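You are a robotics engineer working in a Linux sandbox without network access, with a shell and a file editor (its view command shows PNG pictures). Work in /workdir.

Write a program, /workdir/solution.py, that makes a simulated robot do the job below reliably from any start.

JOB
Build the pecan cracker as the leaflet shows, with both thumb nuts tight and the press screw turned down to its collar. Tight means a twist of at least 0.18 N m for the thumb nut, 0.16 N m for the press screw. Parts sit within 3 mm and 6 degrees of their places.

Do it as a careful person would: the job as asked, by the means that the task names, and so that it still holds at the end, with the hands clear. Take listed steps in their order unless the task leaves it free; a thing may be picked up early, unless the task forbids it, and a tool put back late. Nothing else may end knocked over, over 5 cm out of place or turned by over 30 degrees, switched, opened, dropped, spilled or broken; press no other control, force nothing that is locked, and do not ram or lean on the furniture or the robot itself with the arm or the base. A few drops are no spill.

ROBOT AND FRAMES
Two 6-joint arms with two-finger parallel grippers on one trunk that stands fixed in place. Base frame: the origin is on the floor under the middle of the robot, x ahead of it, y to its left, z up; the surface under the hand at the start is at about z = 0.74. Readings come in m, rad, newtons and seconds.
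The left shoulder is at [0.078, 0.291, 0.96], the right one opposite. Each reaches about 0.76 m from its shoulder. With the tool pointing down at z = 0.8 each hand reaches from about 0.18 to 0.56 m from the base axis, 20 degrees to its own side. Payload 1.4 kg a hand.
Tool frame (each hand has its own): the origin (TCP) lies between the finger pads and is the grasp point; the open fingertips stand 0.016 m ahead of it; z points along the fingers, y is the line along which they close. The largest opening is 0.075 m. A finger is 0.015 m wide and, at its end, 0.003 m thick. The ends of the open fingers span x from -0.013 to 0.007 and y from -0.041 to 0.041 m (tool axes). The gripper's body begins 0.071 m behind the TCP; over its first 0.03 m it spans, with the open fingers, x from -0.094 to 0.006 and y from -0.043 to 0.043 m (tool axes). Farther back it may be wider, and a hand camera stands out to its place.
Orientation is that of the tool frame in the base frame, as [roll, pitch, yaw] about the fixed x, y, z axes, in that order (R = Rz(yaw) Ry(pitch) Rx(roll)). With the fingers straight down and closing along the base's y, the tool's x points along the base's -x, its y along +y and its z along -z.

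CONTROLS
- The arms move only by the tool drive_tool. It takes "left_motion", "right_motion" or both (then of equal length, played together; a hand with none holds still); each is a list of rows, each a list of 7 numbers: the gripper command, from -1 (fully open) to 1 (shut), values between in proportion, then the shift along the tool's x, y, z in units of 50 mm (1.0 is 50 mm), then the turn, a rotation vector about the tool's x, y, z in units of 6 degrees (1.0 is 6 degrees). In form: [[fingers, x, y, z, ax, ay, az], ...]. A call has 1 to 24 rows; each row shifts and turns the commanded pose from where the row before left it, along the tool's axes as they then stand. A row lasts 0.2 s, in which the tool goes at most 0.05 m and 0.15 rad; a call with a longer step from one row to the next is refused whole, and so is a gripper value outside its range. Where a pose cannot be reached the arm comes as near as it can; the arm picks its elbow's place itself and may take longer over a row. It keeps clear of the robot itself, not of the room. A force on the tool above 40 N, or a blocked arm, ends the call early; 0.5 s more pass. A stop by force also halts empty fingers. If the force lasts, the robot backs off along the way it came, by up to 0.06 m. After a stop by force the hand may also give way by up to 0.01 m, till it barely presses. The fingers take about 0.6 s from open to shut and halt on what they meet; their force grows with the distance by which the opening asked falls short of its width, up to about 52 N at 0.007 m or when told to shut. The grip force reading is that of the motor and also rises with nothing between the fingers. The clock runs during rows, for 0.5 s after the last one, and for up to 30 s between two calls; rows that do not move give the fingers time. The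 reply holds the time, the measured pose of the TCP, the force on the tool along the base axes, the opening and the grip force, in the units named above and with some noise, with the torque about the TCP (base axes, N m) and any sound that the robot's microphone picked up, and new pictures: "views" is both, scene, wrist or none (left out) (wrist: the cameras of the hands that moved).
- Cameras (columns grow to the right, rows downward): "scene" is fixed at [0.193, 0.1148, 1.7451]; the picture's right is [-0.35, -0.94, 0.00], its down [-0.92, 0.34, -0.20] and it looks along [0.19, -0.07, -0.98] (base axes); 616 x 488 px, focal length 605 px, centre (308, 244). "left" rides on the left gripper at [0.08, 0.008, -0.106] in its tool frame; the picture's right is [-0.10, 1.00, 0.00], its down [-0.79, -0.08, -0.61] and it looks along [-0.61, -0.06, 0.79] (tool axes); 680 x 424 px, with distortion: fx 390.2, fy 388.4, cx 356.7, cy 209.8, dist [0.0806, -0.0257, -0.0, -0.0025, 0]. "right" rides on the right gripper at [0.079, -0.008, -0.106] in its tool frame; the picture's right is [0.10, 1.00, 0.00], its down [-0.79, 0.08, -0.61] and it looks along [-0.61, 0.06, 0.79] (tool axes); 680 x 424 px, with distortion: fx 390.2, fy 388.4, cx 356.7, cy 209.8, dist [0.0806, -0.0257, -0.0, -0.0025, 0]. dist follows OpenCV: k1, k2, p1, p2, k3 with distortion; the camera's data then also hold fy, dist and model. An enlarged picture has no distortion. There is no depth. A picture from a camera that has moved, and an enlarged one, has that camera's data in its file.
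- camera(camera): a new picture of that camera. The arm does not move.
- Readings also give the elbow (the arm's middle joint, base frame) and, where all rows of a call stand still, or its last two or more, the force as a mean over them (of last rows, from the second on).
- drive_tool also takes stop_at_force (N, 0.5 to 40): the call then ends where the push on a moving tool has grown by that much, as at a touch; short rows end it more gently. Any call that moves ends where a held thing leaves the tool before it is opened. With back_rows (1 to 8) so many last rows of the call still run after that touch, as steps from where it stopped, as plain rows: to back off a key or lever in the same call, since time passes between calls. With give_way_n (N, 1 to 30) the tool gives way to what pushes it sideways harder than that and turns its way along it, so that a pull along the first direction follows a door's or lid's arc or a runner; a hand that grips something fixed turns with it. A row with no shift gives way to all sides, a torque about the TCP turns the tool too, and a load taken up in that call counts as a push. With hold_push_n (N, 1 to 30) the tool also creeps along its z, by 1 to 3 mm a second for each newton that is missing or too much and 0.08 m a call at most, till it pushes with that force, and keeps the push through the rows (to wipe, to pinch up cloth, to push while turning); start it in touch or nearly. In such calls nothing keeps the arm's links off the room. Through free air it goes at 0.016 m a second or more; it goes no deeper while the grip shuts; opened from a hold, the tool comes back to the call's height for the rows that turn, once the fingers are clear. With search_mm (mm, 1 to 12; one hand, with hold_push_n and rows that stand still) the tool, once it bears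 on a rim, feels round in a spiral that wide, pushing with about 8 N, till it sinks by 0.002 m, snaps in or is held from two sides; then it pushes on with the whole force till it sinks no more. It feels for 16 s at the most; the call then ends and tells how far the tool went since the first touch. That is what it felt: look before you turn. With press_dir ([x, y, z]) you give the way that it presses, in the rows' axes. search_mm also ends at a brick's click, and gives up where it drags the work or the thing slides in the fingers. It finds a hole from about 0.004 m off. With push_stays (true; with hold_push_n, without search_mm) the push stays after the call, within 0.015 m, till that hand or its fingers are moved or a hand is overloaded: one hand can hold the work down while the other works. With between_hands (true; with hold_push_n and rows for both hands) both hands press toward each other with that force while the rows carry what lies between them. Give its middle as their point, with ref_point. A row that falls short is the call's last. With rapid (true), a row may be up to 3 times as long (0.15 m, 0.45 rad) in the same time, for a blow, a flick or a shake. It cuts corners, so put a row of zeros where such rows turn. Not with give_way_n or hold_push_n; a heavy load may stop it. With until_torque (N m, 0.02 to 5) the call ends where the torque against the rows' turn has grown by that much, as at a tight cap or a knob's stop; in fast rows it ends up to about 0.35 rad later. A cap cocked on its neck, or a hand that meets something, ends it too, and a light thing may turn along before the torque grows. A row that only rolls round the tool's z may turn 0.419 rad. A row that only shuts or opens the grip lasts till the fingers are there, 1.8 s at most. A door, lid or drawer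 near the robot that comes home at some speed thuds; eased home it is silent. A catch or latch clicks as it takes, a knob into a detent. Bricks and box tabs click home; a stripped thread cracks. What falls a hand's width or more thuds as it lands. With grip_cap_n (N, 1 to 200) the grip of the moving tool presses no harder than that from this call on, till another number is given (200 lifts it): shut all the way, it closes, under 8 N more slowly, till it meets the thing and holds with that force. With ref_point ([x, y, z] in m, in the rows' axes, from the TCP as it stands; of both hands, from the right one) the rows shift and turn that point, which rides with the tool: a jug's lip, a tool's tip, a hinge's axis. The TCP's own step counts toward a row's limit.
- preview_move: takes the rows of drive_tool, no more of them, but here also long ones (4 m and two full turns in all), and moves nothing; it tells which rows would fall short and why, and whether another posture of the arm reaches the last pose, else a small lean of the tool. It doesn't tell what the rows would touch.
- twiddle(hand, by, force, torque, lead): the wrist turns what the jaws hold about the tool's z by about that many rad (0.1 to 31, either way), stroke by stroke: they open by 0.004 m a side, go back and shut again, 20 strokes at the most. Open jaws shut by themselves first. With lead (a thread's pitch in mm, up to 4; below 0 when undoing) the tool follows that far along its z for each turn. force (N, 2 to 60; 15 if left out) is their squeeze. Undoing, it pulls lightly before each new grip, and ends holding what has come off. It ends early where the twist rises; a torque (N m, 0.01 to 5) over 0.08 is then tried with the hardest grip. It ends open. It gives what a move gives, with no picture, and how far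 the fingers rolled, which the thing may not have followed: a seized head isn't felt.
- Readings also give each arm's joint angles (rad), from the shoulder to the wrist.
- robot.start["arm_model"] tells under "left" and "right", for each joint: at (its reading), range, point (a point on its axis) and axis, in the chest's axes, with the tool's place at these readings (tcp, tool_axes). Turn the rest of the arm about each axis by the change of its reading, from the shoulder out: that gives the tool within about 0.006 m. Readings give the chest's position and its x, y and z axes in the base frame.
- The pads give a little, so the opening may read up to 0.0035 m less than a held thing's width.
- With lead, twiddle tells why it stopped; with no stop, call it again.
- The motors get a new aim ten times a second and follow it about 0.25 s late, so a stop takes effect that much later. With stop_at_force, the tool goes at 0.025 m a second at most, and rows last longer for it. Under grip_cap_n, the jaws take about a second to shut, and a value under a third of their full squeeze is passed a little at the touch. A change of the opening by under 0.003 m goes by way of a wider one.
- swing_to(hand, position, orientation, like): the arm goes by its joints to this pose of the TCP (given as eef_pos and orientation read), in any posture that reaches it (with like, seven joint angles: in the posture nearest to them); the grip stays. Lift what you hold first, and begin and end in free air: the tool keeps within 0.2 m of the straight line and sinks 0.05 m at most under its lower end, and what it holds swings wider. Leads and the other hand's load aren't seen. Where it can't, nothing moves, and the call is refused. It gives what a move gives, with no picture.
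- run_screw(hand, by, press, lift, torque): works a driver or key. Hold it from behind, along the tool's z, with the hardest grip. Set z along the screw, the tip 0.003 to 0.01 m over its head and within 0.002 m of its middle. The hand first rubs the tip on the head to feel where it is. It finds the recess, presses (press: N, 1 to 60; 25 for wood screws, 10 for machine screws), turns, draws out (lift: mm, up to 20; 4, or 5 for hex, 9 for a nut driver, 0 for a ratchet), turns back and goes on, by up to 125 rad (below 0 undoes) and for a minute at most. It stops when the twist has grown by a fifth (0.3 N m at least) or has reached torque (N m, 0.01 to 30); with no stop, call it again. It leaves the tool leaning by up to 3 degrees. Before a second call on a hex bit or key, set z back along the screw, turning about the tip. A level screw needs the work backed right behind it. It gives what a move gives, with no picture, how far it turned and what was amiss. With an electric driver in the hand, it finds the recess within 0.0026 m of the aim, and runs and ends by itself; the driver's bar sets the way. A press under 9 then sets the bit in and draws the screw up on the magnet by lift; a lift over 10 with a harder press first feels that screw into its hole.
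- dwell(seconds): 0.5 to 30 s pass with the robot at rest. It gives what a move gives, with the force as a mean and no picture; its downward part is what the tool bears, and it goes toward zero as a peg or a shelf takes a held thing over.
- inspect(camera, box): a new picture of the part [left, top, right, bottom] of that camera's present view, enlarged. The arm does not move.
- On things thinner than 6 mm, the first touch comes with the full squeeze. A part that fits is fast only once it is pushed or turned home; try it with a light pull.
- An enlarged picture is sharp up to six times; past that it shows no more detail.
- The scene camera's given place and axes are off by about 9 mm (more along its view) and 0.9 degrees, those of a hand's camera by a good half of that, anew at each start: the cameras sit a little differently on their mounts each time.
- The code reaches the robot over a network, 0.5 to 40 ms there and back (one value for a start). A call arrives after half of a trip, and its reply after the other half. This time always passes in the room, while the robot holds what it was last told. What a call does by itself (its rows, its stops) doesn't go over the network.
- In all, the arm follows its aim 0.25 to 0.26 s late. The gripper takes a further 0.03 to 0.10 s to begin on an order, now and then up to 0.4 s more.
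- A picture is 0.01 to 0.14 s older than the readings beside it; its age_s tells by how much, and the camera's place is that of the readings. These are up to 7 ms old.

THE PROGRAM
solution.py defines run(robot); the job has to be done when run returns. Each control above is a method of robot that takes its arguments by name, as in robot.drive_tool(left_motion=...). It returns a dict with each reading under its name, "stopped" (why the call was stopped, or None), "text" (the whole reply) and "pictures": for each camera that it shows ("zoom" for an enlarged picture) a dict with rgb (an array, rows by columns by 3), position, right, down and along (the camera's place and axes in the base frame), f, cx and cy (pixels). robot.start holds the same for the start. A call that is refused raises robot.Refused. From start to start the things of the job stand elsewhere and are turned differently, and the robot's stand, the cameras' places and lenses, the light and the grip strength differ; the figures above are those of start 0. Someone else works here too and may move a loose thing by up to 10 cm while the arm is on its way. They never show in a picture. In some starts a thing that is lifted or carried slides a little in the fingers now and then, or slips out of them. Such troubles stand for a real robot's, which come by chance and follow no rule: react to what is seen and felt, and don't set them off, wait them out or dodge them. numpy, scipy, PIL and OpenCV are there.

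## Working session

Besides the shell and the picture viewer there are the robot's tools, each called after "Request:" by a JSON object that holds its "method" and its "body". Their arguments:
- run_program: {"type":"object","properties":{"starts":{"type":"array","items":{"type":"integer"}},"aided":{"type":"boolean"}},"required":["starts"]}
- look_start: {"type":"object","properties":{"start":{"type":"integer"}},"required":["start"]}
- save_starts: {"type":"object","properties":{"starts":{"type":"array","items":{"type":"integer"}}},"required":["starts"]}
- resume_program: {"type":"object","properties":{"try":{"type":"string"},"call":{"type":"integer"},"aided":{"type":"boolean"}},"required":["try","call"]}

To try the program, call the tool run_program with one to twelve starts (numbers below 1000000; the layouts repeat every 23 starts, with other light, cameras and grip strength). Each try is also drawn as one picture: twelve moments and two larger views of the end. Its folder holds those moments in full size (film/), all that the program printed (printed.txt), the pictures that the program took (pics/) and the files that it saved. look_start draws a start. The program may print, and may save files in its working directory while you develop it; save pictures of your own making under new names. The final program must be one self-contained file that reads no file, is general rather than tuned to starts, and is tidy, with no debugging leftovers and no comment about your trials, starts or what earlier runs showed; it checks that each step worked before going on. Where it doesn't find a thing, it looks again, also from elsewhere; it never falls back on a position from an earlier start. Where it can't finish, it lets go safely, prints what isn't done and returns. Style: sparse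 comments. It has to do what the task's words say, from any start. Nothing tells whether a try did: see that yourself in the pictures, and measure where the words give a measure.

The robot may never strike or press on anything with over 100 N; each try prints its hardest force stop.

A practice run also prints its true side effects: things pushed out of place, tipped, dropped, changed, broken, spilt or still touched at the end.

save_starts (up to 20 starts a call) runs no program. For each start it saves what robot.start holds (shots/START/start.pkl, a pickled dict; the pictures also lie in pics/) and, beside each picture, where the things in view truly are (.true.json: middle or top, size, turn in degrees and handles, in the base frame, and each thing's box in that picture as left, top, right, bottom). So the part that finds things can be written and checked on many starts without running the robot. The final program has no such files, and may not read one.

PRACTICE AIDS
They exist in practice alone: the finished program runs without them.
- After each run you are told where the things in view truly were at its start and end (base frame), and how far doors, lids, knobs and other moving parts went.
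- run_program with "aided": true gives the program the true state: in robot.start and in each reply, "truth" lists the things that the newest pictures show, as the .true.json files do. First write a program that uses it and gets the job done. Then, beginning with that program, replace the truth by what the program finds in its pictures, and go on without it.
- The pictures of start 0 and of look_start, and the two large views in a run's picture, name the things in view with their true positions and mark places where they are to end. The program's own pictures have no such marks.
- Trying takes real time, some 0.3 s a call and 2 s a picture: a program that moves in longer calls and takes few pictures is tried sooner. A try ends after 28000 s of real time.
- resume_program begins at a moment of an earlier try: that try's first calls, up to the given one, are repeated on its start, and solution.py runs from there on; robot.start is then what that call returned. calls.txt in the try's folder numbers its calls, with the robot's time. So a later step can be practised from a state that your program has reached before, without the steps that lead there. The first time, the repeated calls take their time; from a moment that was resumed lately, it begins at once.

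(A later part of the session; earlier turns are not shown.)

View /tmp/m.png

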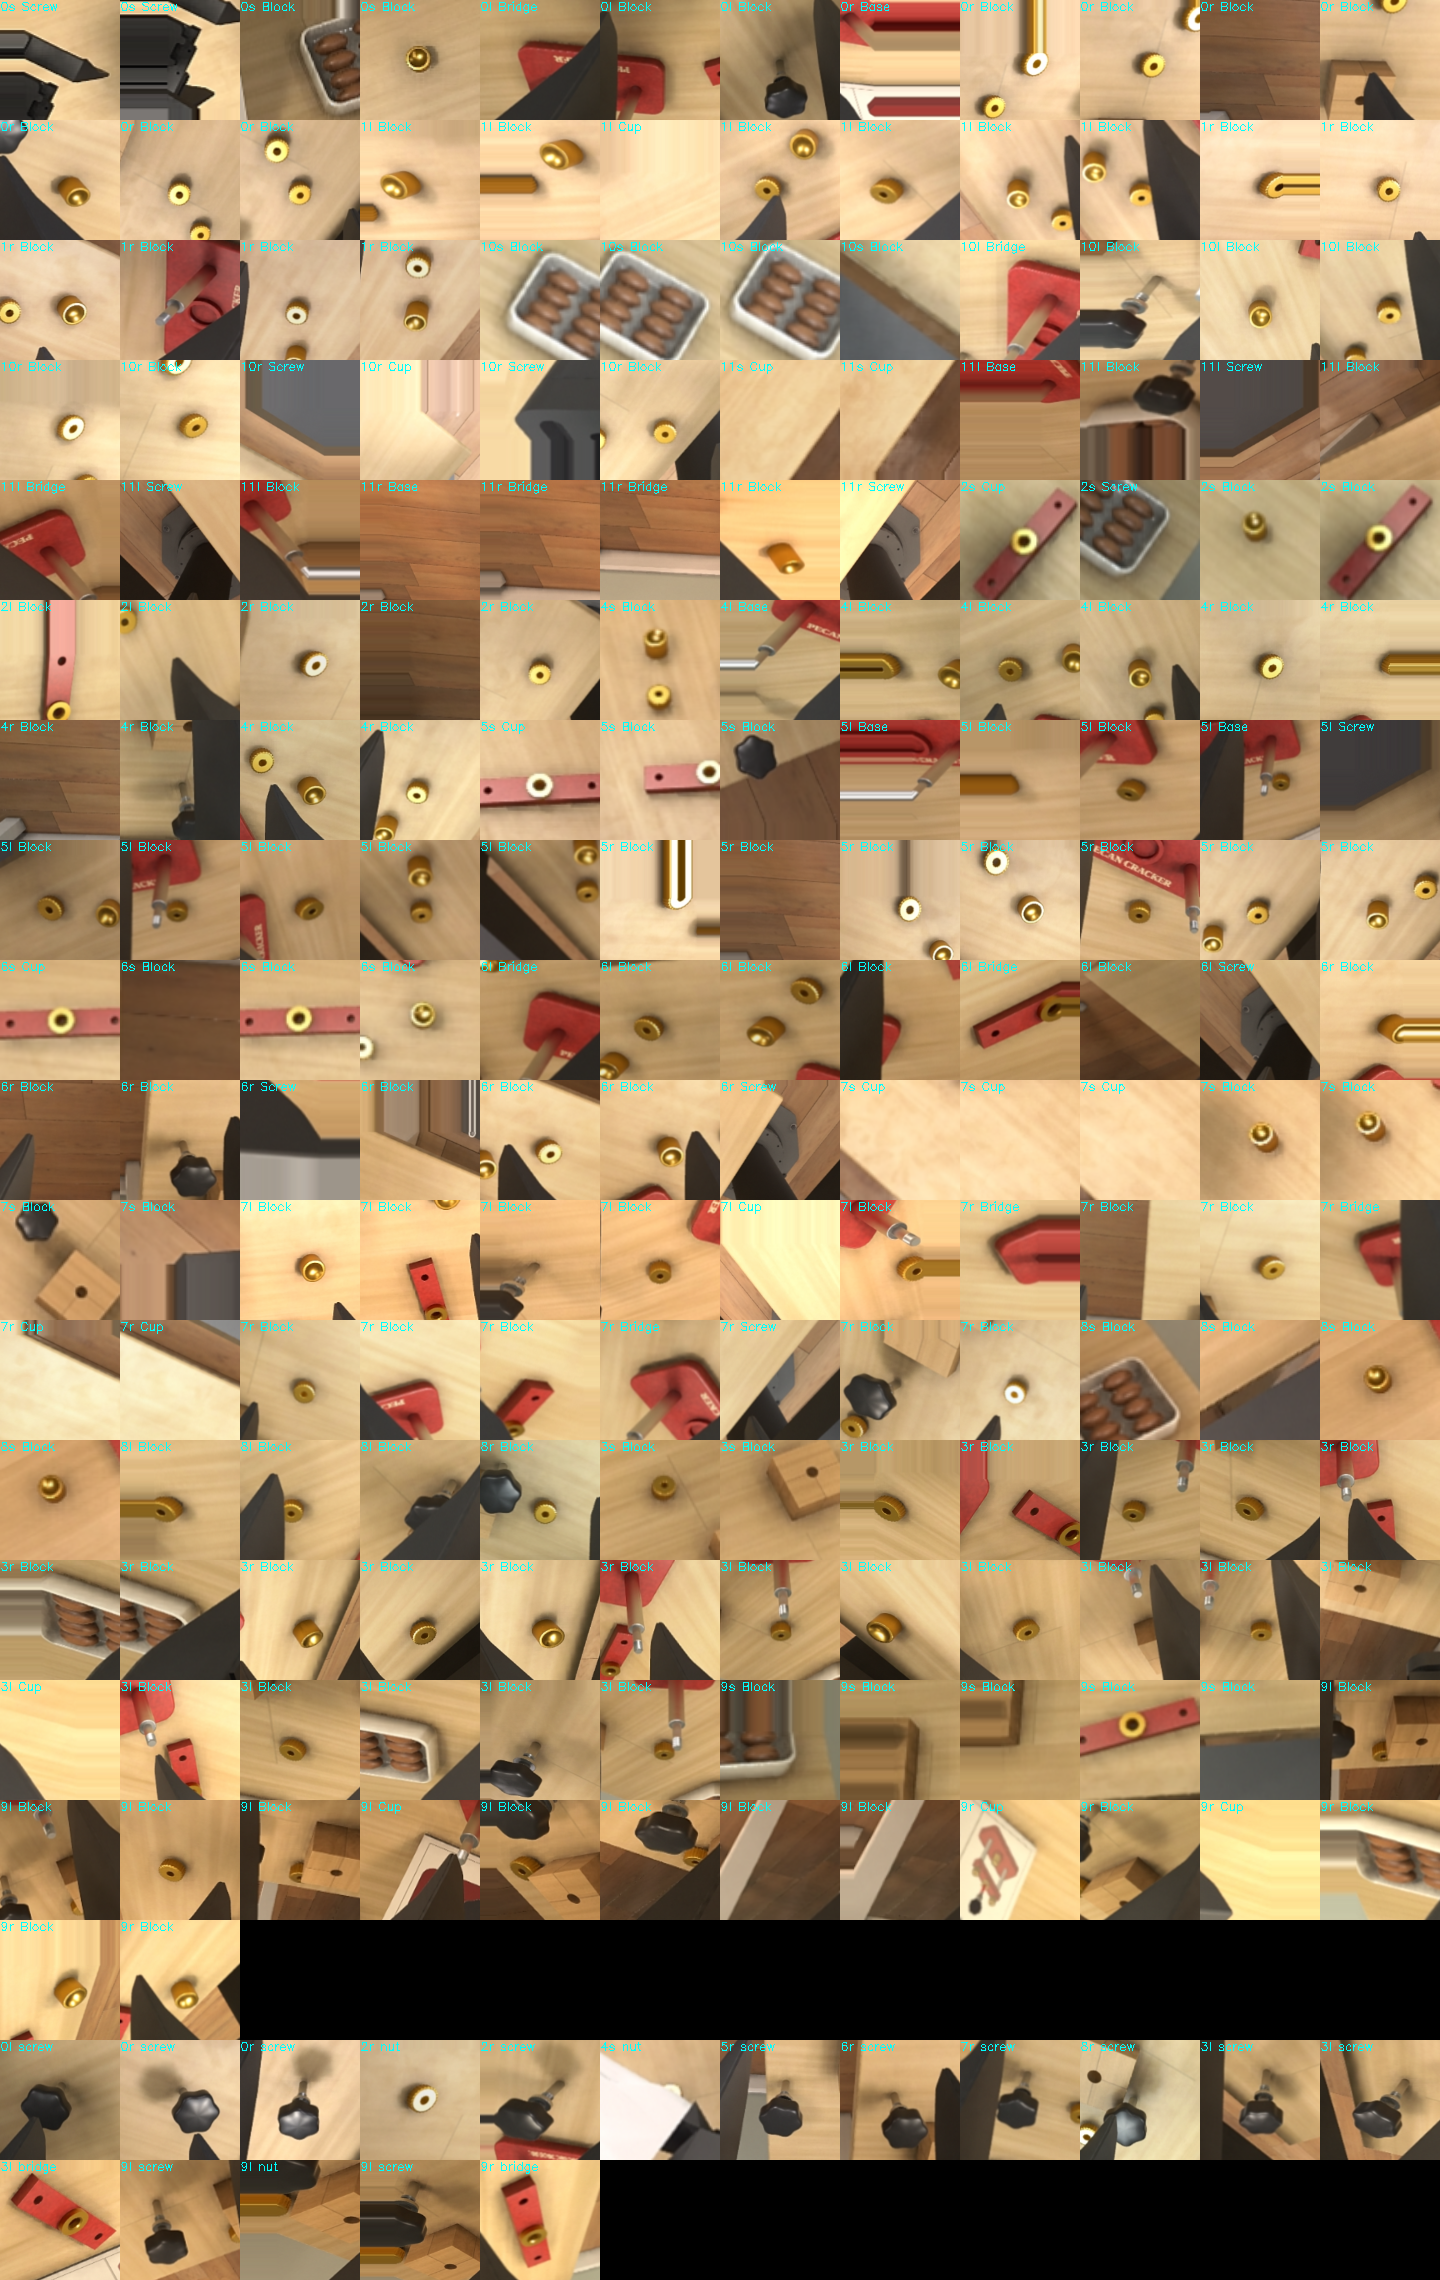

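```bash
cd /workdir/dev; ls; wc -l *.py | tail -60; cat a_math.py
```

```text
a_math.py
b_view.py
c_arm.py
cal.pkl
data.py
dbg.py
e1.py
e10.py
e11.py
e12.py
e13.py
e2.py
e3.py
e4.py
e5.py
e6.py
e7.py
e8.py
e9.py
kin0.py
ld.py
lib0.py
lib1.py
mk.sh
mont.py
old_b_view.py
old_c_arm.py
plot.py
t1.py
t10.py
t11.py
t12.py
t13.py
t14.py
t15.py
t16.py
t17.py
t18.py
t19.py
t2.py
t20.py
t21.py
t22.py
t23.py
t24.py
t25.py
t26.py
t27.py
t28.py
t29.py
t3.py
t4.py
t5.py
t6.py
t7.py
t8.py
t9.py
vis0.py
ws.py
x_dev.py
y_exp.py
   139 a_math.py
   439 b_view.py
   278 c_arm.py
    15 data.py
    10 dbg.py
    28 e1.py
    17 e10.py
    44 e11.py
    34 e12.py
    14 e13.py
    28 e2.py
    25 e3.py
    26 e4.py
    32 e5.py
    75 e6.py
    16 e7.py
    45 e8.py
    43 e9.py
    25 kin0.py
     9 ld.py
    43 lib0.py
    60 lib1.py
    12 mont.py
   364 old_b_view.py
   278 old_c_arm.py
    24 plot.py
     8 t1.py
     7 t10.py
    23 t11.py
    16 t12.py
     7 t13.py
    11 t14.py
    15 t15.py
    14 t16.py
    14 t17.py
    11 t18.py
    12 t19.py
     6 t2.py
    37 t20.py
    47 t21.py
    15 t22.py
    16 t23.py
     6 t24.py
    10 t25.py
    16 t26.py
    15 t27.py
    12 t28.py
    19 t29.py
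    10 t3.py
    41 t4.py
    10 t5.py
    38 t6.py
    11 t7.py
    15 t8.py
    14 t9.py
   142 vis0.py
    15 ws.py
    41 x_dev.py
   159 y_exp.py
  2956 total
"""Builds the pecan cracker: anvil cup, bridge, two thumb nuts, press screw."""
import math

import cv2
import numpy as np
from scipy.spatial.transform import Rotation

rad = np.radians
norm = np.linalg.norm
UP = np.array([0.0, 0.0, 1.0])
DOWN = np.diag([-1.0, 1.0, -1.0])


class Trouble(Exception):
    """A step did not come out as it should."""


# ---------------------------------------------------------------- rigid motions

def rot(v):
    x, y, z = v
    a = math.sqrt(x * x + y * y + z * z)
    K = np.array([[0, -z, y], [z, 0, -x], [-y, x, 0.0]])
    if a < 1e-9:
        return np.eye(3) + K
    return np.eye(3) + math.sin(a) / a * K + (1 - math.cos(a)) / a ** 2 * K @ K


def rotvec(R):
    return Rotation.from_matrix(R).as_rotvec()


def rz(a):
    return rot([0, 0, a])


def rigid(R=np.eye(3), p=(0, 0, 0)):
    T = np.eye(4)
    T[:3, :3], T[:3, 3] = R, p
    return T


def shift(x=0.0, y=0.0, z=0.0):
    return rigid(p=(x, y, z))


def inv(T):
    return rigid(T[:3, :3].T, -T[:3, :3].T @ T[:3, 3])


def apply(T, X):
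    return np.asarray(X, float) @ T[:3, :3].T + T[:3, 3]


def twist(x):
    return rigid(rot(x[3:]), x[:3])


def untwist(T):
    return np.r_[T[:3, 3], rotvec(T[:3, :3])]


def gap(A, B):
    """Shift and turn that lead from pose B to pose A, in the room's axes."""
    return np.r_[A[:3, 3] - B[:3, 3], rotvec(A[:3, :3] @ B[:3, :3].T)]


def wrap(a, period=2 * np.pi):
    return (a + period / 2) % period - period / 2


def yaw_of(T):
    return math.atan2(T[1, 0], T[0, 0])


def tilt_of(T):
    return math.acos(np.clip(T[2, 2], -1, 1))


def hand_axes(heading, pitch=0.0, side=0.0):
    """Fingers down, the camera facing `heading`; pitch swings the fingers that way."""
    return rz(heading) @ rot([0, -pitch, 0]) @ rot([side, 0, 0]) @ DOWN


class Chain:
    """Kinematics of one arm, from the model that the robot gives."""
    JOINTS = [0, 1, 3, 4, 5, 6]
    SQUARE = np.array([0, 0, np.pi / 2, 0, np.pi / 2, 0])

    def __init__(self, model, chest):
        pick = self.JOINTS
        self.at = np.array(model['at'])[pick]
        self.limits = np.array(model['range'])[pick]
        self.points = apply(chest, np.array(model['point'])[pick])
        axes = np.array(model['axis'])[pick] @ chest[:3, :3].T
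        self.axes = axes / norm(axes, axis=1, keepdims=True)
        u, _, v = np.linalg.svd(np.array(model['tool_axes']).T)
        self.tool = chest @ rigid(u @ v, model['tcp'])
        self.square = tool, axes, points = self.frames(self.SQUARE)
        self.wrist = apply(inv(tool), points[5] + axes[5] * (axes[5] @ (points[4] - points[5])))

    def frames(self, q):
        R, t = np.eye(3), np.zeros(3)
        axes, points = np.empty((6, 3)), np.empty((6, 3))
        for i in range(6):
            axes[i], points[i] = R @ self.axes[i], R @ self.points[i] + t
            R = R @ rot(self.axes[i] * (q[i] - self.at[i]))
            t = points[i] - R @ self.points[i]
        return rigid(R, t) @ self.tool, axes, points

    def fk(self, q):
        return self.frames(q)[0]

    def jacobian(self, q, point=None):
        T, axes, points = self.frames(q)
        return np.vstack([np.cross(axes, (T[:3, 3] if point is None else point) - points).T, axes.T])

    def ik(self, T, margin=0.0):
        """The elbow-up joint angles for a tool pose, or None."""
        tool, axes, points = self.square
        foot = points[0]
        wrist = apply(T, self.wrist) - foot
        bearing = math.atan2(wrist[1], wrist[0])
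        R = rz(-bearing) @ T[:3, :3] @ tool[:3, :3].T
        pitch, side, spin = math.atan2(-R[2, 0], R[0, 0]), math.asin(np.clip(R[1, 0], -1, 1)), math.atan2(-R[1, 2], R[1, 1])
        shoulder, elbow, knuckle, middle = (complex(p[0] - foot[0], p[2] - foot[2])
                                            for p in (*points[1:4], apply(tool, self.wrist)))
        upper, fore = elbow - shoulder, knuckle - elbow
        span = complex(norm(wrist[:2]), wrist[2]) - (middle - knuckle) * np.exp(-1j * pitch) - shoulder
        bend = (abs(span) ** 2 + abs(upper) ** 2 - abs(fore) ** 2) / (2 * abs(span) * abs(upper))
        if abs(bend) > 0.998:
            return None
        first = span / abs(span) * abs(upper) * np.exp(1j * math.acos(bend))
        a, b = -np.angle(first / upper), -np.angle((span - first) / fore)
        turns = [bearing * axes[0, 2], a, b - a, wrap(pitch - b), side * axes[4, 2], spin * axes[5, 0]]
        q = self.SQUARE + turns
        inside = (q > self.limits[:, 0] + margin) & (q < self.limits[:, 1] - margin)
        return q if inside.all() else None
```

```bash
cd /workdir/dev; cat b_view.py
```

```text
# ---------------------------------------------------------------- pictures

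RED, WARM, YELLOW, LIGHT, ANY = range(5)


def tints(rgb):
    """Three hues that do not change in shadow, and the brightness."""
    r, g, b = rgb[..., 0], rgb[..., 1], rgb[..., 2]
    total = r + g + b + 15
    return np.stack([(r - g) / total, (r - b) / total, (g - b) / total, 0.25 * np.log(total)], -1)


def disc(n):
    return cv2.getStructuringElement(cv2.MORPH_ELLIPSE, (n, n))


def grow(mask, n):
    return cv2.dilate(mask.astype(np.uint8), disc(n)) > 0


class View:
    """One picture with its lens; `stated` is the camera's pose as the robot reads it."""

    def __init__(self, picture):
        self.img = picture['rgb'].astype(np.float32)
        self.h, self.w = self.img.shape[:2]
        self.f = np.array([picture['f'], picture.get('fy', picture['f'])])
        self.c = np.array([picture['cx'], picture['cy']]) - 0.5
        self.dist = np.array(picture.get('dist', np.zeros(5)), float)
        u, _, v = np.linalg.svd(np.array([picture['right'], picture['down'], picture['along']]).T)
        self.stated = rigid(u @ v, picture['position'])
        self.blockers = []

    def project(self, X):
        X = np.asarray(X, float)
        z = np.maximum(X[..., 2], 1e-3)
        x, y = X[..., 0] / z, X[..., 1] / z
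        k1, k2, p1, p2, _ = self.dist
        r = np.minimum(x * x + y * y, 1.8)
        k = 1 + k1 * r + k2 * r * r
        return np.stack([x * k + 2 * p1 * x * y + p2 * (r + 2 * x * x),
                         y * k + p1 * (r + 2 * y * y) + 2 * p2 * x * y], -1) * self.f + self.c

    def rays(self, uv):
        uv = np.asarray(uv, float)
        X = np.concatenate([(uv - self.c) / self.f, np.ones(uv.shape[:-1] + (1,))], -1)
        for _ in range(6):
            X[..., :2] += (uv - self.project(X)) / self.f
        return X

    def inside(self, uv, border=3):
        return np.all((uv >= border) & (uv <= np.array([self.w, self.h]) - 1 - border), -1)

    def hidden(self, pad=0.002):
        """The pixels that the hand and what it holds cover."""
        grid = np.stack(np.meshgrid(np.arange(1.5, self.w, 4), np.arange(1.5, self.h, 4)), -1)
        X, mask = self.rays(grid).reshape(-1, 3), np.zeros(grid.shape[:2], np.uint8)
        for shape, pose in self.blockers:
            for solid in shape.solids:
                mask |= crosses(apply(inv(pose), X), inv(pose)[:3, 3], solid, pad).reshape(mask.shape)
        return cv2.resize(mask, (self.w, self.h), interpolation=cv2.INTER_NEAREST) > 0

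    def sample(self, uv, img=None):
        uv = uv.astype(np.float32)
        return cv2.remap(self.img if img is None else img, uv[..., 0], uv[..., 1],
                         cv2.INTER_LINEAR, borderMode=cv2.BORDER_REPLICATE)


# ---------------------------------------------------------------- shapes of the parts

def arc(centre, r, n, start=0.0, end=2 * np.pi):
    a = start + (end - start) * (np.arange(n) + 0.5) / n
    out = np.c_[np.cos(a), np.sin(a), np.zeros(n)]
    return np.asarray(centre) + np.reshape(r, (-1, 1)) * out, out


def segment(a, b, n):
    return np.asarray(a) + np.outer((np.arange(n) + 0.5) / n, np.subtract(b, a))


class Outline:
    """Points on the edges that a shape shows to an eye, with the colour step to expect outward."""

    def __init__(self, eye, fine):
        self.eye, self.fine, self.rows = eye, fine, []

    def add(self, X, out, along, kind, sign, weight=1.0, side=0):
        X = np.asarray(X, float)
        out = np.broadcast_to(out, X.shape)
        facing = np.sum((self.eye - X) * out, 1) - 0.005
        rows = np.c_[X, out, np.broadcast_to(along, X.shape), np.tile([kind, sign, weight], (len(X), 1))]
        self.rows.append(rows[side * facing >= 0])

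    def level(self, X, out, *how, **more):
        self.add(X, out, np.cross(UP, out), *how, **more)

    def ring(self, centre, r, n, *how, **more):
        self.level(*arc(centre, r, n), *how, **more)

    def lobed(self, r, swell, lobes, low, high, n, *how):
        """The silhouette of an upright prism with a wavy rim."""
        a = 2 * np.pi * (np.arange(n) + 0.5) / n
        r, slope = r + swell * np.cos(lobes * a), -lobes * swell * np.sin(lobes * a)
        X, radial = arc(np.zeros(3), r, n)
        out = radial * r[:, None] - np.cross(UP, radial) * slope[:, None]
        out /= norm(out, axis=1, keepdims=True)
        sight = (self.eye - X) / norm(self.eye - X, axis=1, keepdims=True)
        for z, side in ((low, 1), (high, -1)):
            clear = (side * np.sum(sight * out, 1) > -0.03) & (side * np.sum(sight * radial, 1) > -0.03)
            self.level(X[clear] + z * UP, out[clear], *how)

    def flanks(self, centre, r, z0, z1, n, *how):
        d = self.eye[:2] - centre[:2]
        if norm(d) > 2 * r:
            for s in (-1, 1):
                out = rz(math.atan2(d[1], d[0]) + s * math.acos(r / norm(d)))[:, 0]
                foot = np.r_[centre[:2], 0] + r * out
                self.add(segment(foot + z0 * UP, foot + z1 * UP, n), out, UP, *how)

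    def rectangle(self, a, b, corner, z, n, *how, **more):
        for s in (-1, 1):
            self.level(segment([corner - a, s * b, z], [a - corner, s * b, z], n), [0, s, 0], *how, **more)
            self.level(segment([s * a, corner - b, z], [s * a, b - corner, z], max(6, int(n * b / a))),
                       [s, 0, 0], *how, **more)
        for k, (sx, sy) in enumerate([(1, 1), (-1, 1), (-1, -1), (1, -1)] if corner else []):
            self.level(*arc([sx * (a - corner), sy * (b - corner), z], corner, 6, k * np.pi / 2, (k + 1) * np.pi / 2),
                       *how, **more)


def box(a, b, z0, z1, x=0.0):
    return np.array([[1, 0, 0, x + a], [-1, 0, 0, a - x], [0, 1, 0, b], [0, -1, 0, b], [0, 0, 1, z1], [0, 0, -1, -z0]]), None


def can(r, z0, z1, x=0.0):
    return np.array([[0, 0, 1, z1], [0, 0, -1, -z0]]), (x, r)


def crosses(X, eye, solid, pad):
    """Which lines from X to the eye pass through a solid: half spaces, and for a can an upright tube."""
    planes, tube = solid
    d = eye - X
    rate = d @ planes[:, :3].T
    t = (planes[:, 3] + pad - X @ planes[:, :3].T) / np.where(np.abs(rate) < 1e-9, 1e-9, rate)
    t0, t1 = np.where(rate <= -1e-9, t, 0).max(1).clip(0), np.where(rate > -1e-9, t, 1).min(1).clip(None, 1)
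    if tube is None:
        return t1 > t0
    o = X[:, :2] - [tube[0], 0]
    t = np.clip(-np.sum(o * d[:, :2], 1) / (np.sum(d[:, :2] ** 2, 1) + 1e-12), t0, t1)
    return (t1 > t0) & (norm(o + t[:, None] * d[:, :2], axis=1) < tube[1] + pad)


def distance(X, solid):
    """About how far points lie outside a solid."""
    planes, tube = solid
    out = X @ planes[:, :3].T - planes[:, 3]
    if tube is not None:
        out = np.c_[out, np.hypot(X[:, 0] - tube[0], X[:, 1]) - tube[1]]
    return norm(out.clip(0), axis=1) + out.max(1).clip(None, 0)


class Fingers:
    """The gripper as its own camera sees it, in the tool's frame."""
    END = 0.016

    def __init__(self, width):
        self.solids = [box(0.05, 0.046, -0.1, -0.059, -0.043)]
        for s in (-1, 1):
            plate = [[1, 0, 0, 0.0065], [0, -s, 0, -width / 2], [0, 0.95 * s, 0.3, 0.95 * width / 2 + 0.0085], [0, 0, -1, 0.06]]
            self.solids += [(np.array(plate + [[0, 0, 1, self.END], [-0.69, 0, 0.72, 0.0165]]), None),
                            (np.array(plate + [[0, 0, 1, -0.005], [-0.47, 0, 0.88, 0.007]]), None)]

    @staticmethod
    def tips(width):
        return np.array([[0.006, s * (width / 2 + 0.0017), 0.0155] for s in (-1, 1)])


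class Base:
    name, radius, height, period = 'base', 0.1, 0.117, np.pi
    PLATE, POST, SHOULDER = 0.018, 0.06, 0.0905
    solids = [box(0.09, 0.04, 0, 0.016)] + [
        solid for x in (-POST, POST) for solid in (can(0.0075, 0.018, 0.0905, x), can(0.004, 0.09, 0.1165, x))]

    @staticmethod
    def outline(o):
        o.rectangle(0.0945, 0.0435, 0.016, 0.0161, 36, RED, -1, side=-1)
        for x in (-Base.POST, Base.POST):
            c = np.array([x, 0, 0])
            o.ring(c + Base.SHOULDER * UP, 0.0074, 24, WARM, 1)
            o.flanks(c, 0.0038, 0.107, 0.115, 6, WARM, 1)
            o.ring(c + Base.height * UP, 0.003, 14, WARM, 1, side=-1)
            if o.fine:
                o.flanks(c, 0.0074, 0.025, 0.087, 12, ANY, 0, 0.5)
                o.ring(c + 0.0182 * UP, 0.0074, 14, ANY, 0, 0.5, side=1)
        if o.fine:
            o.ring(0.025 * UP, 0.021, 48, LIGHT, -1, 0.7)
            o.ring(0.025 * UP, 0.0159, 40, LIGHT, 1, 0.7)


class Cup:
    name, radius, height, period = 'anvil cup', 0.014, 0.026, 0
    HOLD, WIDTH, OPEN = 0.011, 0.027, 0.048
    solids = [can(0.014, 0, 0.0255)]

    @staticmethod
    def outline(o):
        o.ring(0.02545 * UP, 0.014, 48, YELLOW, -1, side=-1)
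        o.ring(0.00055 * UP, 0.014, 48, YELLOW, -1, side=1)
        o.flanks(np.zeros(3), 0.014, 0.002, 0.024, 12, YELLOW, -1)
        if o.fine:
            o.ring(0.026 * UP, 0.0111, 48, ANY, 0)


class Bridge:
    name, radius, height, period = 'bridge', 0.078, 0.024, np.pi
    HOLD, WIDTH, OPEN = 0.0175, 0.0283, 0.048
    BAR = 0.016
    solids = [box(0.077, 0.015, 0, BAR), can(0.014, BAR, 0.024)]

    @staticmethod
    def outline(o):
        o.rectangle(0.077, 0.01485, 0, Bridge.BAR, 36, RED, -1, side=-1)
        o.rectangle(0.077, 0.01485, 0, 0.0003, 36, RED, -1, 0.5, side=1)
        o.ring(0.0241 * UP, 0.0146, 36, YELLOW, -1, side=-1)
        for x in (-Base.POST, Base.POST):
            o.ring([x, 0, Bridge.BAR], 0.0047, 20, LIGHT, 1)
        if o.fine:
            o.rectangle(0.077, 0.01485, 0, Bridge.BAR, 36, ANY, 0, 0.7, side=1)
            o.ring(0.0241 * UP, 0.0146, 36, ANY, 0, side=1)
            o.ring(0.0241 * UP, 0.008, 28, ANY, 0, 0.7)


class Nut:
    name, radius, height, period = 'thumb nut', 0.014, 0.017, np.pi / 12
    HOLD, WIDTH, OPEN = 0.004, 0.0265, 0.046
    solids = [can(0.0132, 0.003, 0.016)]

    @staticmethod
    def outline(o):
        o.lobed(0.01365, 0.00035, 24, 0.0038, 0.0161, 144, YELLOW, -1)
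        o.ring(0.017 * UP, 0.00435, 28, ANY, 0, 0.5)
        if o.fine:
            o.ring(0.017 * UP, 0.0124, 48, ANY, 0, 0.5)


class Screw:
    name, radius, height, period = 'press screw', 0.0235, 0.075, np.pi / 3
    HOLD, WIDTH, OPEN = 0.058, 0.042, 0.066
    COLLAR = 0.038
    solids = [can(0.0205, 0.058, 0.072), can(0.011, COLLAR, 0.058), can(0.005, 0, COLLAR)]

    @staticmethod
    def outline(o):
        o.lobed(0.022, 0.00148, 6, 0.059, 0.072, 96, LIGHT, 1)
        if o.fine:
            o.flanks(np.zeros(3), 0.0049, 0.002, 0.026, 12, ANY, 0, 0.7)
            o.ring(0.0017 * UP, 0.0049, 16, ANY, 0, 0.5, side=1)
            o.ring(0.0409 * UP, 0.0109, 32, ANY, 0, 0.5, side=1)


class Block:
    name, radius, height, period = 'oak block', 0.05, 0.04, np.pi / 2
    solids = [box(0.035, 0.035, 0, 0.04)]

    @staticmethod
    def outline(o):
        o.rectangle(0.035, 0.035, 0, 0.04, 20, ANY, 0)
        o.rectangle(0.035, 0.035, 0, 0.0003, 20, ANY, 0, 0.5, side=1)
        o.ring(0.04 * UP, 0.0056, 32, LIGHT, 1, 2)


class Edges:
    """The visible edge points of some placed shapes, as seen from `eye`, in their common frame."""

    def __init__(self, shapes, eye, fine, blockers=()):
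        rows = []
        for i, (shape, pose) in enumerate(shapes):
            o = Outline(apply(inv(pose), eye), fine)
            shape.outline(o)
            r = np.vstack(o.rows)
            r[:, :3], r[:, 3:6], r[:, 6:9] = apply(pose, r[:, :3]), r[:, 3:6] @ pose[:3, :3].T, r[:, 6:9] @ pose[:3, :3].T
            for k, (other, where) in enumerate([*shapes, *blockers]):
                back = inv(where)
                for solid in other.solids:
                    r = r[~crosses(apply(back, r[:, :3]), apply(back, eye), solid, 0.001 if k >= len(shapes) else -0.0005)]
            rows.append(np.c_[r, np.full(len(r), i)])
        r = np.vstack(rows)
        self.X, self.out, self.along = r[:, :3], r[:, 3:6], r[:, 6:9]
        self.kind, self.sign, self.weight, self.owner = r[:, 9].astype(int), r[:, 10], r[:, 11], r[:, 12].astype(int)

    def in_picture(self, view, M):
        P, R = apply(M, self.X), M[:3, :3]
        uv = view.project(P)
        t = view.project(P + 1e-4 * self.along @ R.T) - uv
        t /= norm(t, axis=1, keepdims=True) + 1e-12
        n = np.c_[t[:, 1], -t[:, 0]]
        n *= np.sign(np.sum(n * (view.project(P + 1e-4 * self.out @ R.T) - uv), 1))[:, None]
        return uv, n, t, view.inside(uv) & (P[:, 2] > 0.02)

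    def seek(self, view, uv, n, t, reach):
        """How far along each normal the picture's edge lies, and how strong it is."""
        step = max(0.5, reach / 14)
        k, g = int(np.ceil(reach / step)), max(1, round(1 / step))
        s = np.arange(-k - g, k + g + 1) * step
        line = uv[:, None] + s[None, :, None] * n[:, None]
        c = sum(view.sample(line + a * t[:, None]) for a in (-1.5, 0, 1.5)) / 3
        F, s, i = tints(c), s[g:-g], np.arange(len(uv))
        sharp = norm(c[:, 2 * g:] - c[:, :-2 * g], axis=2) / (c.sum(2).mean(1, keepdims=True) + 15)
        signed = (F[:, 2 * g:] - F[:, :-2 * g])[i, :, np.minimum(self.kind, LIGHT)] * self.sign[:, None]
        v = np.where((self.kind == ANY)[:, None], sharp, signed)
        peak = np.zeros(v.shape, bool)
        peak[:, 1:-1] = (v[:, 1:-1] >= v[:, :-2]) & (v[:, 1:-1] > v[:, 2:])
        j = np.clip(np.argmax(np.where(peak, v * np.exp(-(s / reach) ** 2), 0), 1), 1, len(s) - 2)
        a, b, c = v[i, j - 1], v[i, j], v[i, j + 1]
        off = s[j] + step * np.clip(0.5 * (a - c) / np.minimum(a - 2 * b + c, -1e-9), -0.5, 0.5)
        return off, np.where(peak[i, j], b, 0)


class Fit:
    """Lays the shapes' edges on a picture. M is their pose in the camera's frame."""

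    def __init__(self, view, M, shapes, spread, reaches=(10, 6, 4, 3, 2, 2), blockers=(), prior=None):
        prior = M if prior is None else prior
        stiff = np.diag(1 / np.square(spread))
        for reach in reaches:
            near = [(shape, inv(M) @ pose) for shape, pose in [*view.blockers, *blockers]]
            edges = Edges(shapes, inv(M)[:3, 3], reach <= 3, near)
            if len(edges.X) < 6:
                self.M, self.score, self.seen, self.info = M, 0.0, 0, np.zeros((6, 6))
                return
            uv, n, t, ok = edges.in_picture(view, M)
            off, strength = edges.seek(view, uv, n, t, reach)
            found, target = ok & (strength > 0.012), uv + off[:, None] * n
            trust, c = found * edges.weight * np.clip(strength / 0.04, 0, 1), max(0.5, reach / 4)
            for power in (1, 1, 2, 2):
                P = apply(M, edges.X)
                uv = view.project(P)
                miss = np.sum((target - uv) * n, 1)
                pull = np.stack([np.sum((view.project(P + 1e-5 * a) - uv) * n, 1) / 1e-5 for a in M[:3, :3].T], 1)
                J = np.c_[pull, np.cross(edges.X, pull)]
                w = trust / (1 + (miss / c) ** 2) ** power / (2 * c) ** 2
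                self.info = J.T @ (J * w[:, None])
                M = M @ twist(np.linalg.solve(self.info + stiff, J.T @ (w * miss) - stiff @ untwist(inv(prior) @ M)))
        self.M, self.edges, self.uv, self.ok, self.hit = M, edges, uv, ok, found & (np.abs(miss) < 1)
        self.miss, self.n, self.w = miss, n, w
        self.seen = int(ok.sum())
        self.score = self.hit.sum() / max(self.seen, 1)


def slide(view, M, shapes, span, blockers=(), blur=2):
    """Slides the shapes over the picture to where their edges fit best."""
    if not hasattr(view, 'slopes'):
        F = cv2.GaussianBlur(tints(view.img), (0, 0), blur)
        clear = ~view.hidden()[..., None]
        view.slopes = [np.pad(cv2.Sobel(F, -1, *d, scale=blur / 8) * clear, ((1, 1), (1, 1), (0, 0))) for d in ((1, 0), (0, 1))]
    edges = Edges(shapes, inv(M)[:3, 3], False, [(shape, inv(M) @ pose) for shape, pose in blockers])
    if len(edges.X) < 6:
        return M, 0.0
    uv, n, _, _ = edges.in_picture(view, M)
    steps = np.arange(-span, span + 1, blur)
    moves = np.stack(np.meshgrid(steps, steps), -1).reshape(-1, 1, 2)
    at = np.clip(np.round(uv).astype(int) + moves + 1, 0, [view.w + 1, view.h + 1])
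    gx, gy = (g[at[..., 1], at[..., 0], edges.kind] for g in view.slopes)
    score = np.clip((gx * n[:, 0] + gy * n[:, 1]) * edges.sign, 0, 0.04) @ edges.weight / (0.04 * edges.weight.sum())
    best, middle = np.argmax(score), uv.mean(0)
    a, b = view.rays(np.array([middle, middle + moves[best, 0]]))
    return rigid(rot(np.cross(a, b) / norm(a) / norm(b))) @ M, score[best]


def blobs(mask, wood, seen):
    """The pixels of each patch of a mask that has wood for most of its surroundings."""
    count, labels, stats, _ = cv2.connectedComponentsWithStats(mask.astype(np.uint8))
    for k in range(1, count):
        x, y, w, h, area = stats[k]
        if area >= 10:
            n = 2 * int(np.clip(0.15 * math.sqrt(area), 2, 10)) + 1
            left, top = max(x - 2 * n, 0), max(y - 2 * n, 0)
            at = slice(top, y + h + 2 * n), slice(left, x + w + 2 * n)
            patch = labels[at] == k
            around = grow(patch, 2 * n + 1) & ~grow(patch, n) & seen[at]
            if np.sum(around & wood[at]) > 0.55 * around.sum():
                yield np.argwhere(patch)[:, ::-1] + [left, top]


def suspects(view, camera, table):
    """Where the picture has the colours of a part: the shapes that it may be, and a first guess of the pose."""
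    def ground(uv, z):
        rays = view.rays(uv) @ camera[:3, :3].T
        return camera[:3, 3] + rays * ((table + z - camera[2, 3]) / np.minimum(rays[..., 2:], -0.05))

    def sized(uv, z):
        place = ground(uv.mean(0), z)
        P = apply(inv(camera), place)
        return place - z * UP, math.sqrt(len(uv) / np.pi * P[2] / norm(P)) * P[2] / view.f[0]

    F, seen = tints(cv2.GaussianBlur(view.img, (0, 0), 0.7)), ~view.hidden(0.003)
    X = ground(np.stack(np.meshgrid(np.arange(0, view.w, 4), np.arange(0, view.h, 4)), -1), 0)
    near = (np.abs(X[..., 0] - 0.42) < 0.22) & (np.abs(X[..., 1] - 0.1) < 0.4)
    sample = F[::4, ::4][near & seen[::4, ::4] & (F[::4, ::4, YELLOW] > 0.05) & (F[::4, ::4, LIGHT] > 1.35)]
    if len(sample) < 100:
        return []
    usual = np.median(sample, 0)
    red, _, yellow, light = np.moveaxis(F - usual, -1, 0)
    paint = (red > 0.11) & (yellow < 0.01) & seen
    brass = ((yellow > 0.075) & (light > -0.3) | (red < -0.035) & (light > 0.03) & (F[..., YELLOW] > 0.05)) & seen
    dark = (light < -0.13) & (F[..., WARM] < 0.55 * usual[WARM]) & seen
    wood = (F[..., WARM] > 0.6 * usual[WARM]) & (light > -0.25) & ~paint
    found = []
    for uv in blobs(cv2.morphologyEx((paint | brass & grow(paint, 9)).astype(np.uint8), cv2.MORPH_CLOSE, disc(7)), wood, seen):
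        if sized(uv, 0.016)[1] > 0.025:
            middle, sides, angle = cv2.minAreaRect(ground(uv[::3], 0.016)[:, :2].astype(np.float32))
            yaw = rad(angle) + np.pi / 2 * (sides[1] > sides[0])
            found.append(([Base] if min(sides) > 0.06 else [Bridge], rigid(rz(yaw), (*middle, table))))
    for mask, shapes, z, least, most in (
            (cv2.morphologyEx(brass.astype(np.uint8), cv2.MORPH_CLOSE, disc(5)), [Cup, Nut], 0.011, 0.0095, 0.022),
            (cv2.morphologyEx(dark.astype(np.uint8), cv2.MORPH_OPEN, disc(5)), [Screw], 0.066, 0.016, 0.03),
            ((light < -0.19) & seen, [Block], 0.04, 0.003, 0.0075)):
        for uv in blobs(mask, wood & ~brass if Block in shapes else wood, seen):
            place, radius = sized(uv, z)
            if least < radius < most and np.ptp(uv, axis=0).max() < 2.2 * math.sqrt(len(uv)):
                found.append((shapes, shift(*place)))
    return [(shapes, T) for shapes, T in found if 0.14 < T[0, 3] < 0.78 and abs(T[1, 3]) < 0.58]


def fingertips(views, expected):
    """The pixels of the fingertips, from pictures with different backgrounds."""
    img, tips = np.percentile([v.img[..., 0] for v in views], 75, axis=0).astype(np.float32), []
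    for u, v in expected.astype(int):
        window = img[v - 50:v + 70, u - 60:u + 60]
        dark = cv2.morphologyEx((window < 0.55 * np.percentile(window, 80)).astype(np.uint8), cv2.MORPH_OPEN, disc(3))
        labels = cv2.connectedComponents(dark)[1]
        ys, xs = np.nonzero(labels == 1 + np.argmax(np.bincount(labels[-10:].ravel(), minlength=2)[1:]))
        if not len(ys):
            return None
        x, y = int(xs[ys < ys.min() + 3].mean() + u - 60), int(ys.min() + v - 50)
        patch = cv2.resize(cv2.getRectSubPix(img, (25, 21), (x, y + 2)), None, fx=8, fy=8, interpolation=cv2.INTER_CUBIC)
        ys, xs = np.nonzero(patch <= (np.median(patch[:40]) + np.percentile(patch, 3)) / 2)
        tips.append([(xs[ys < ys.min() + 24].mean() + 0.5) / 8 - 12.5 + x, ys.min() / 8 - 8.5 + y])
    return np.array(tips)
```

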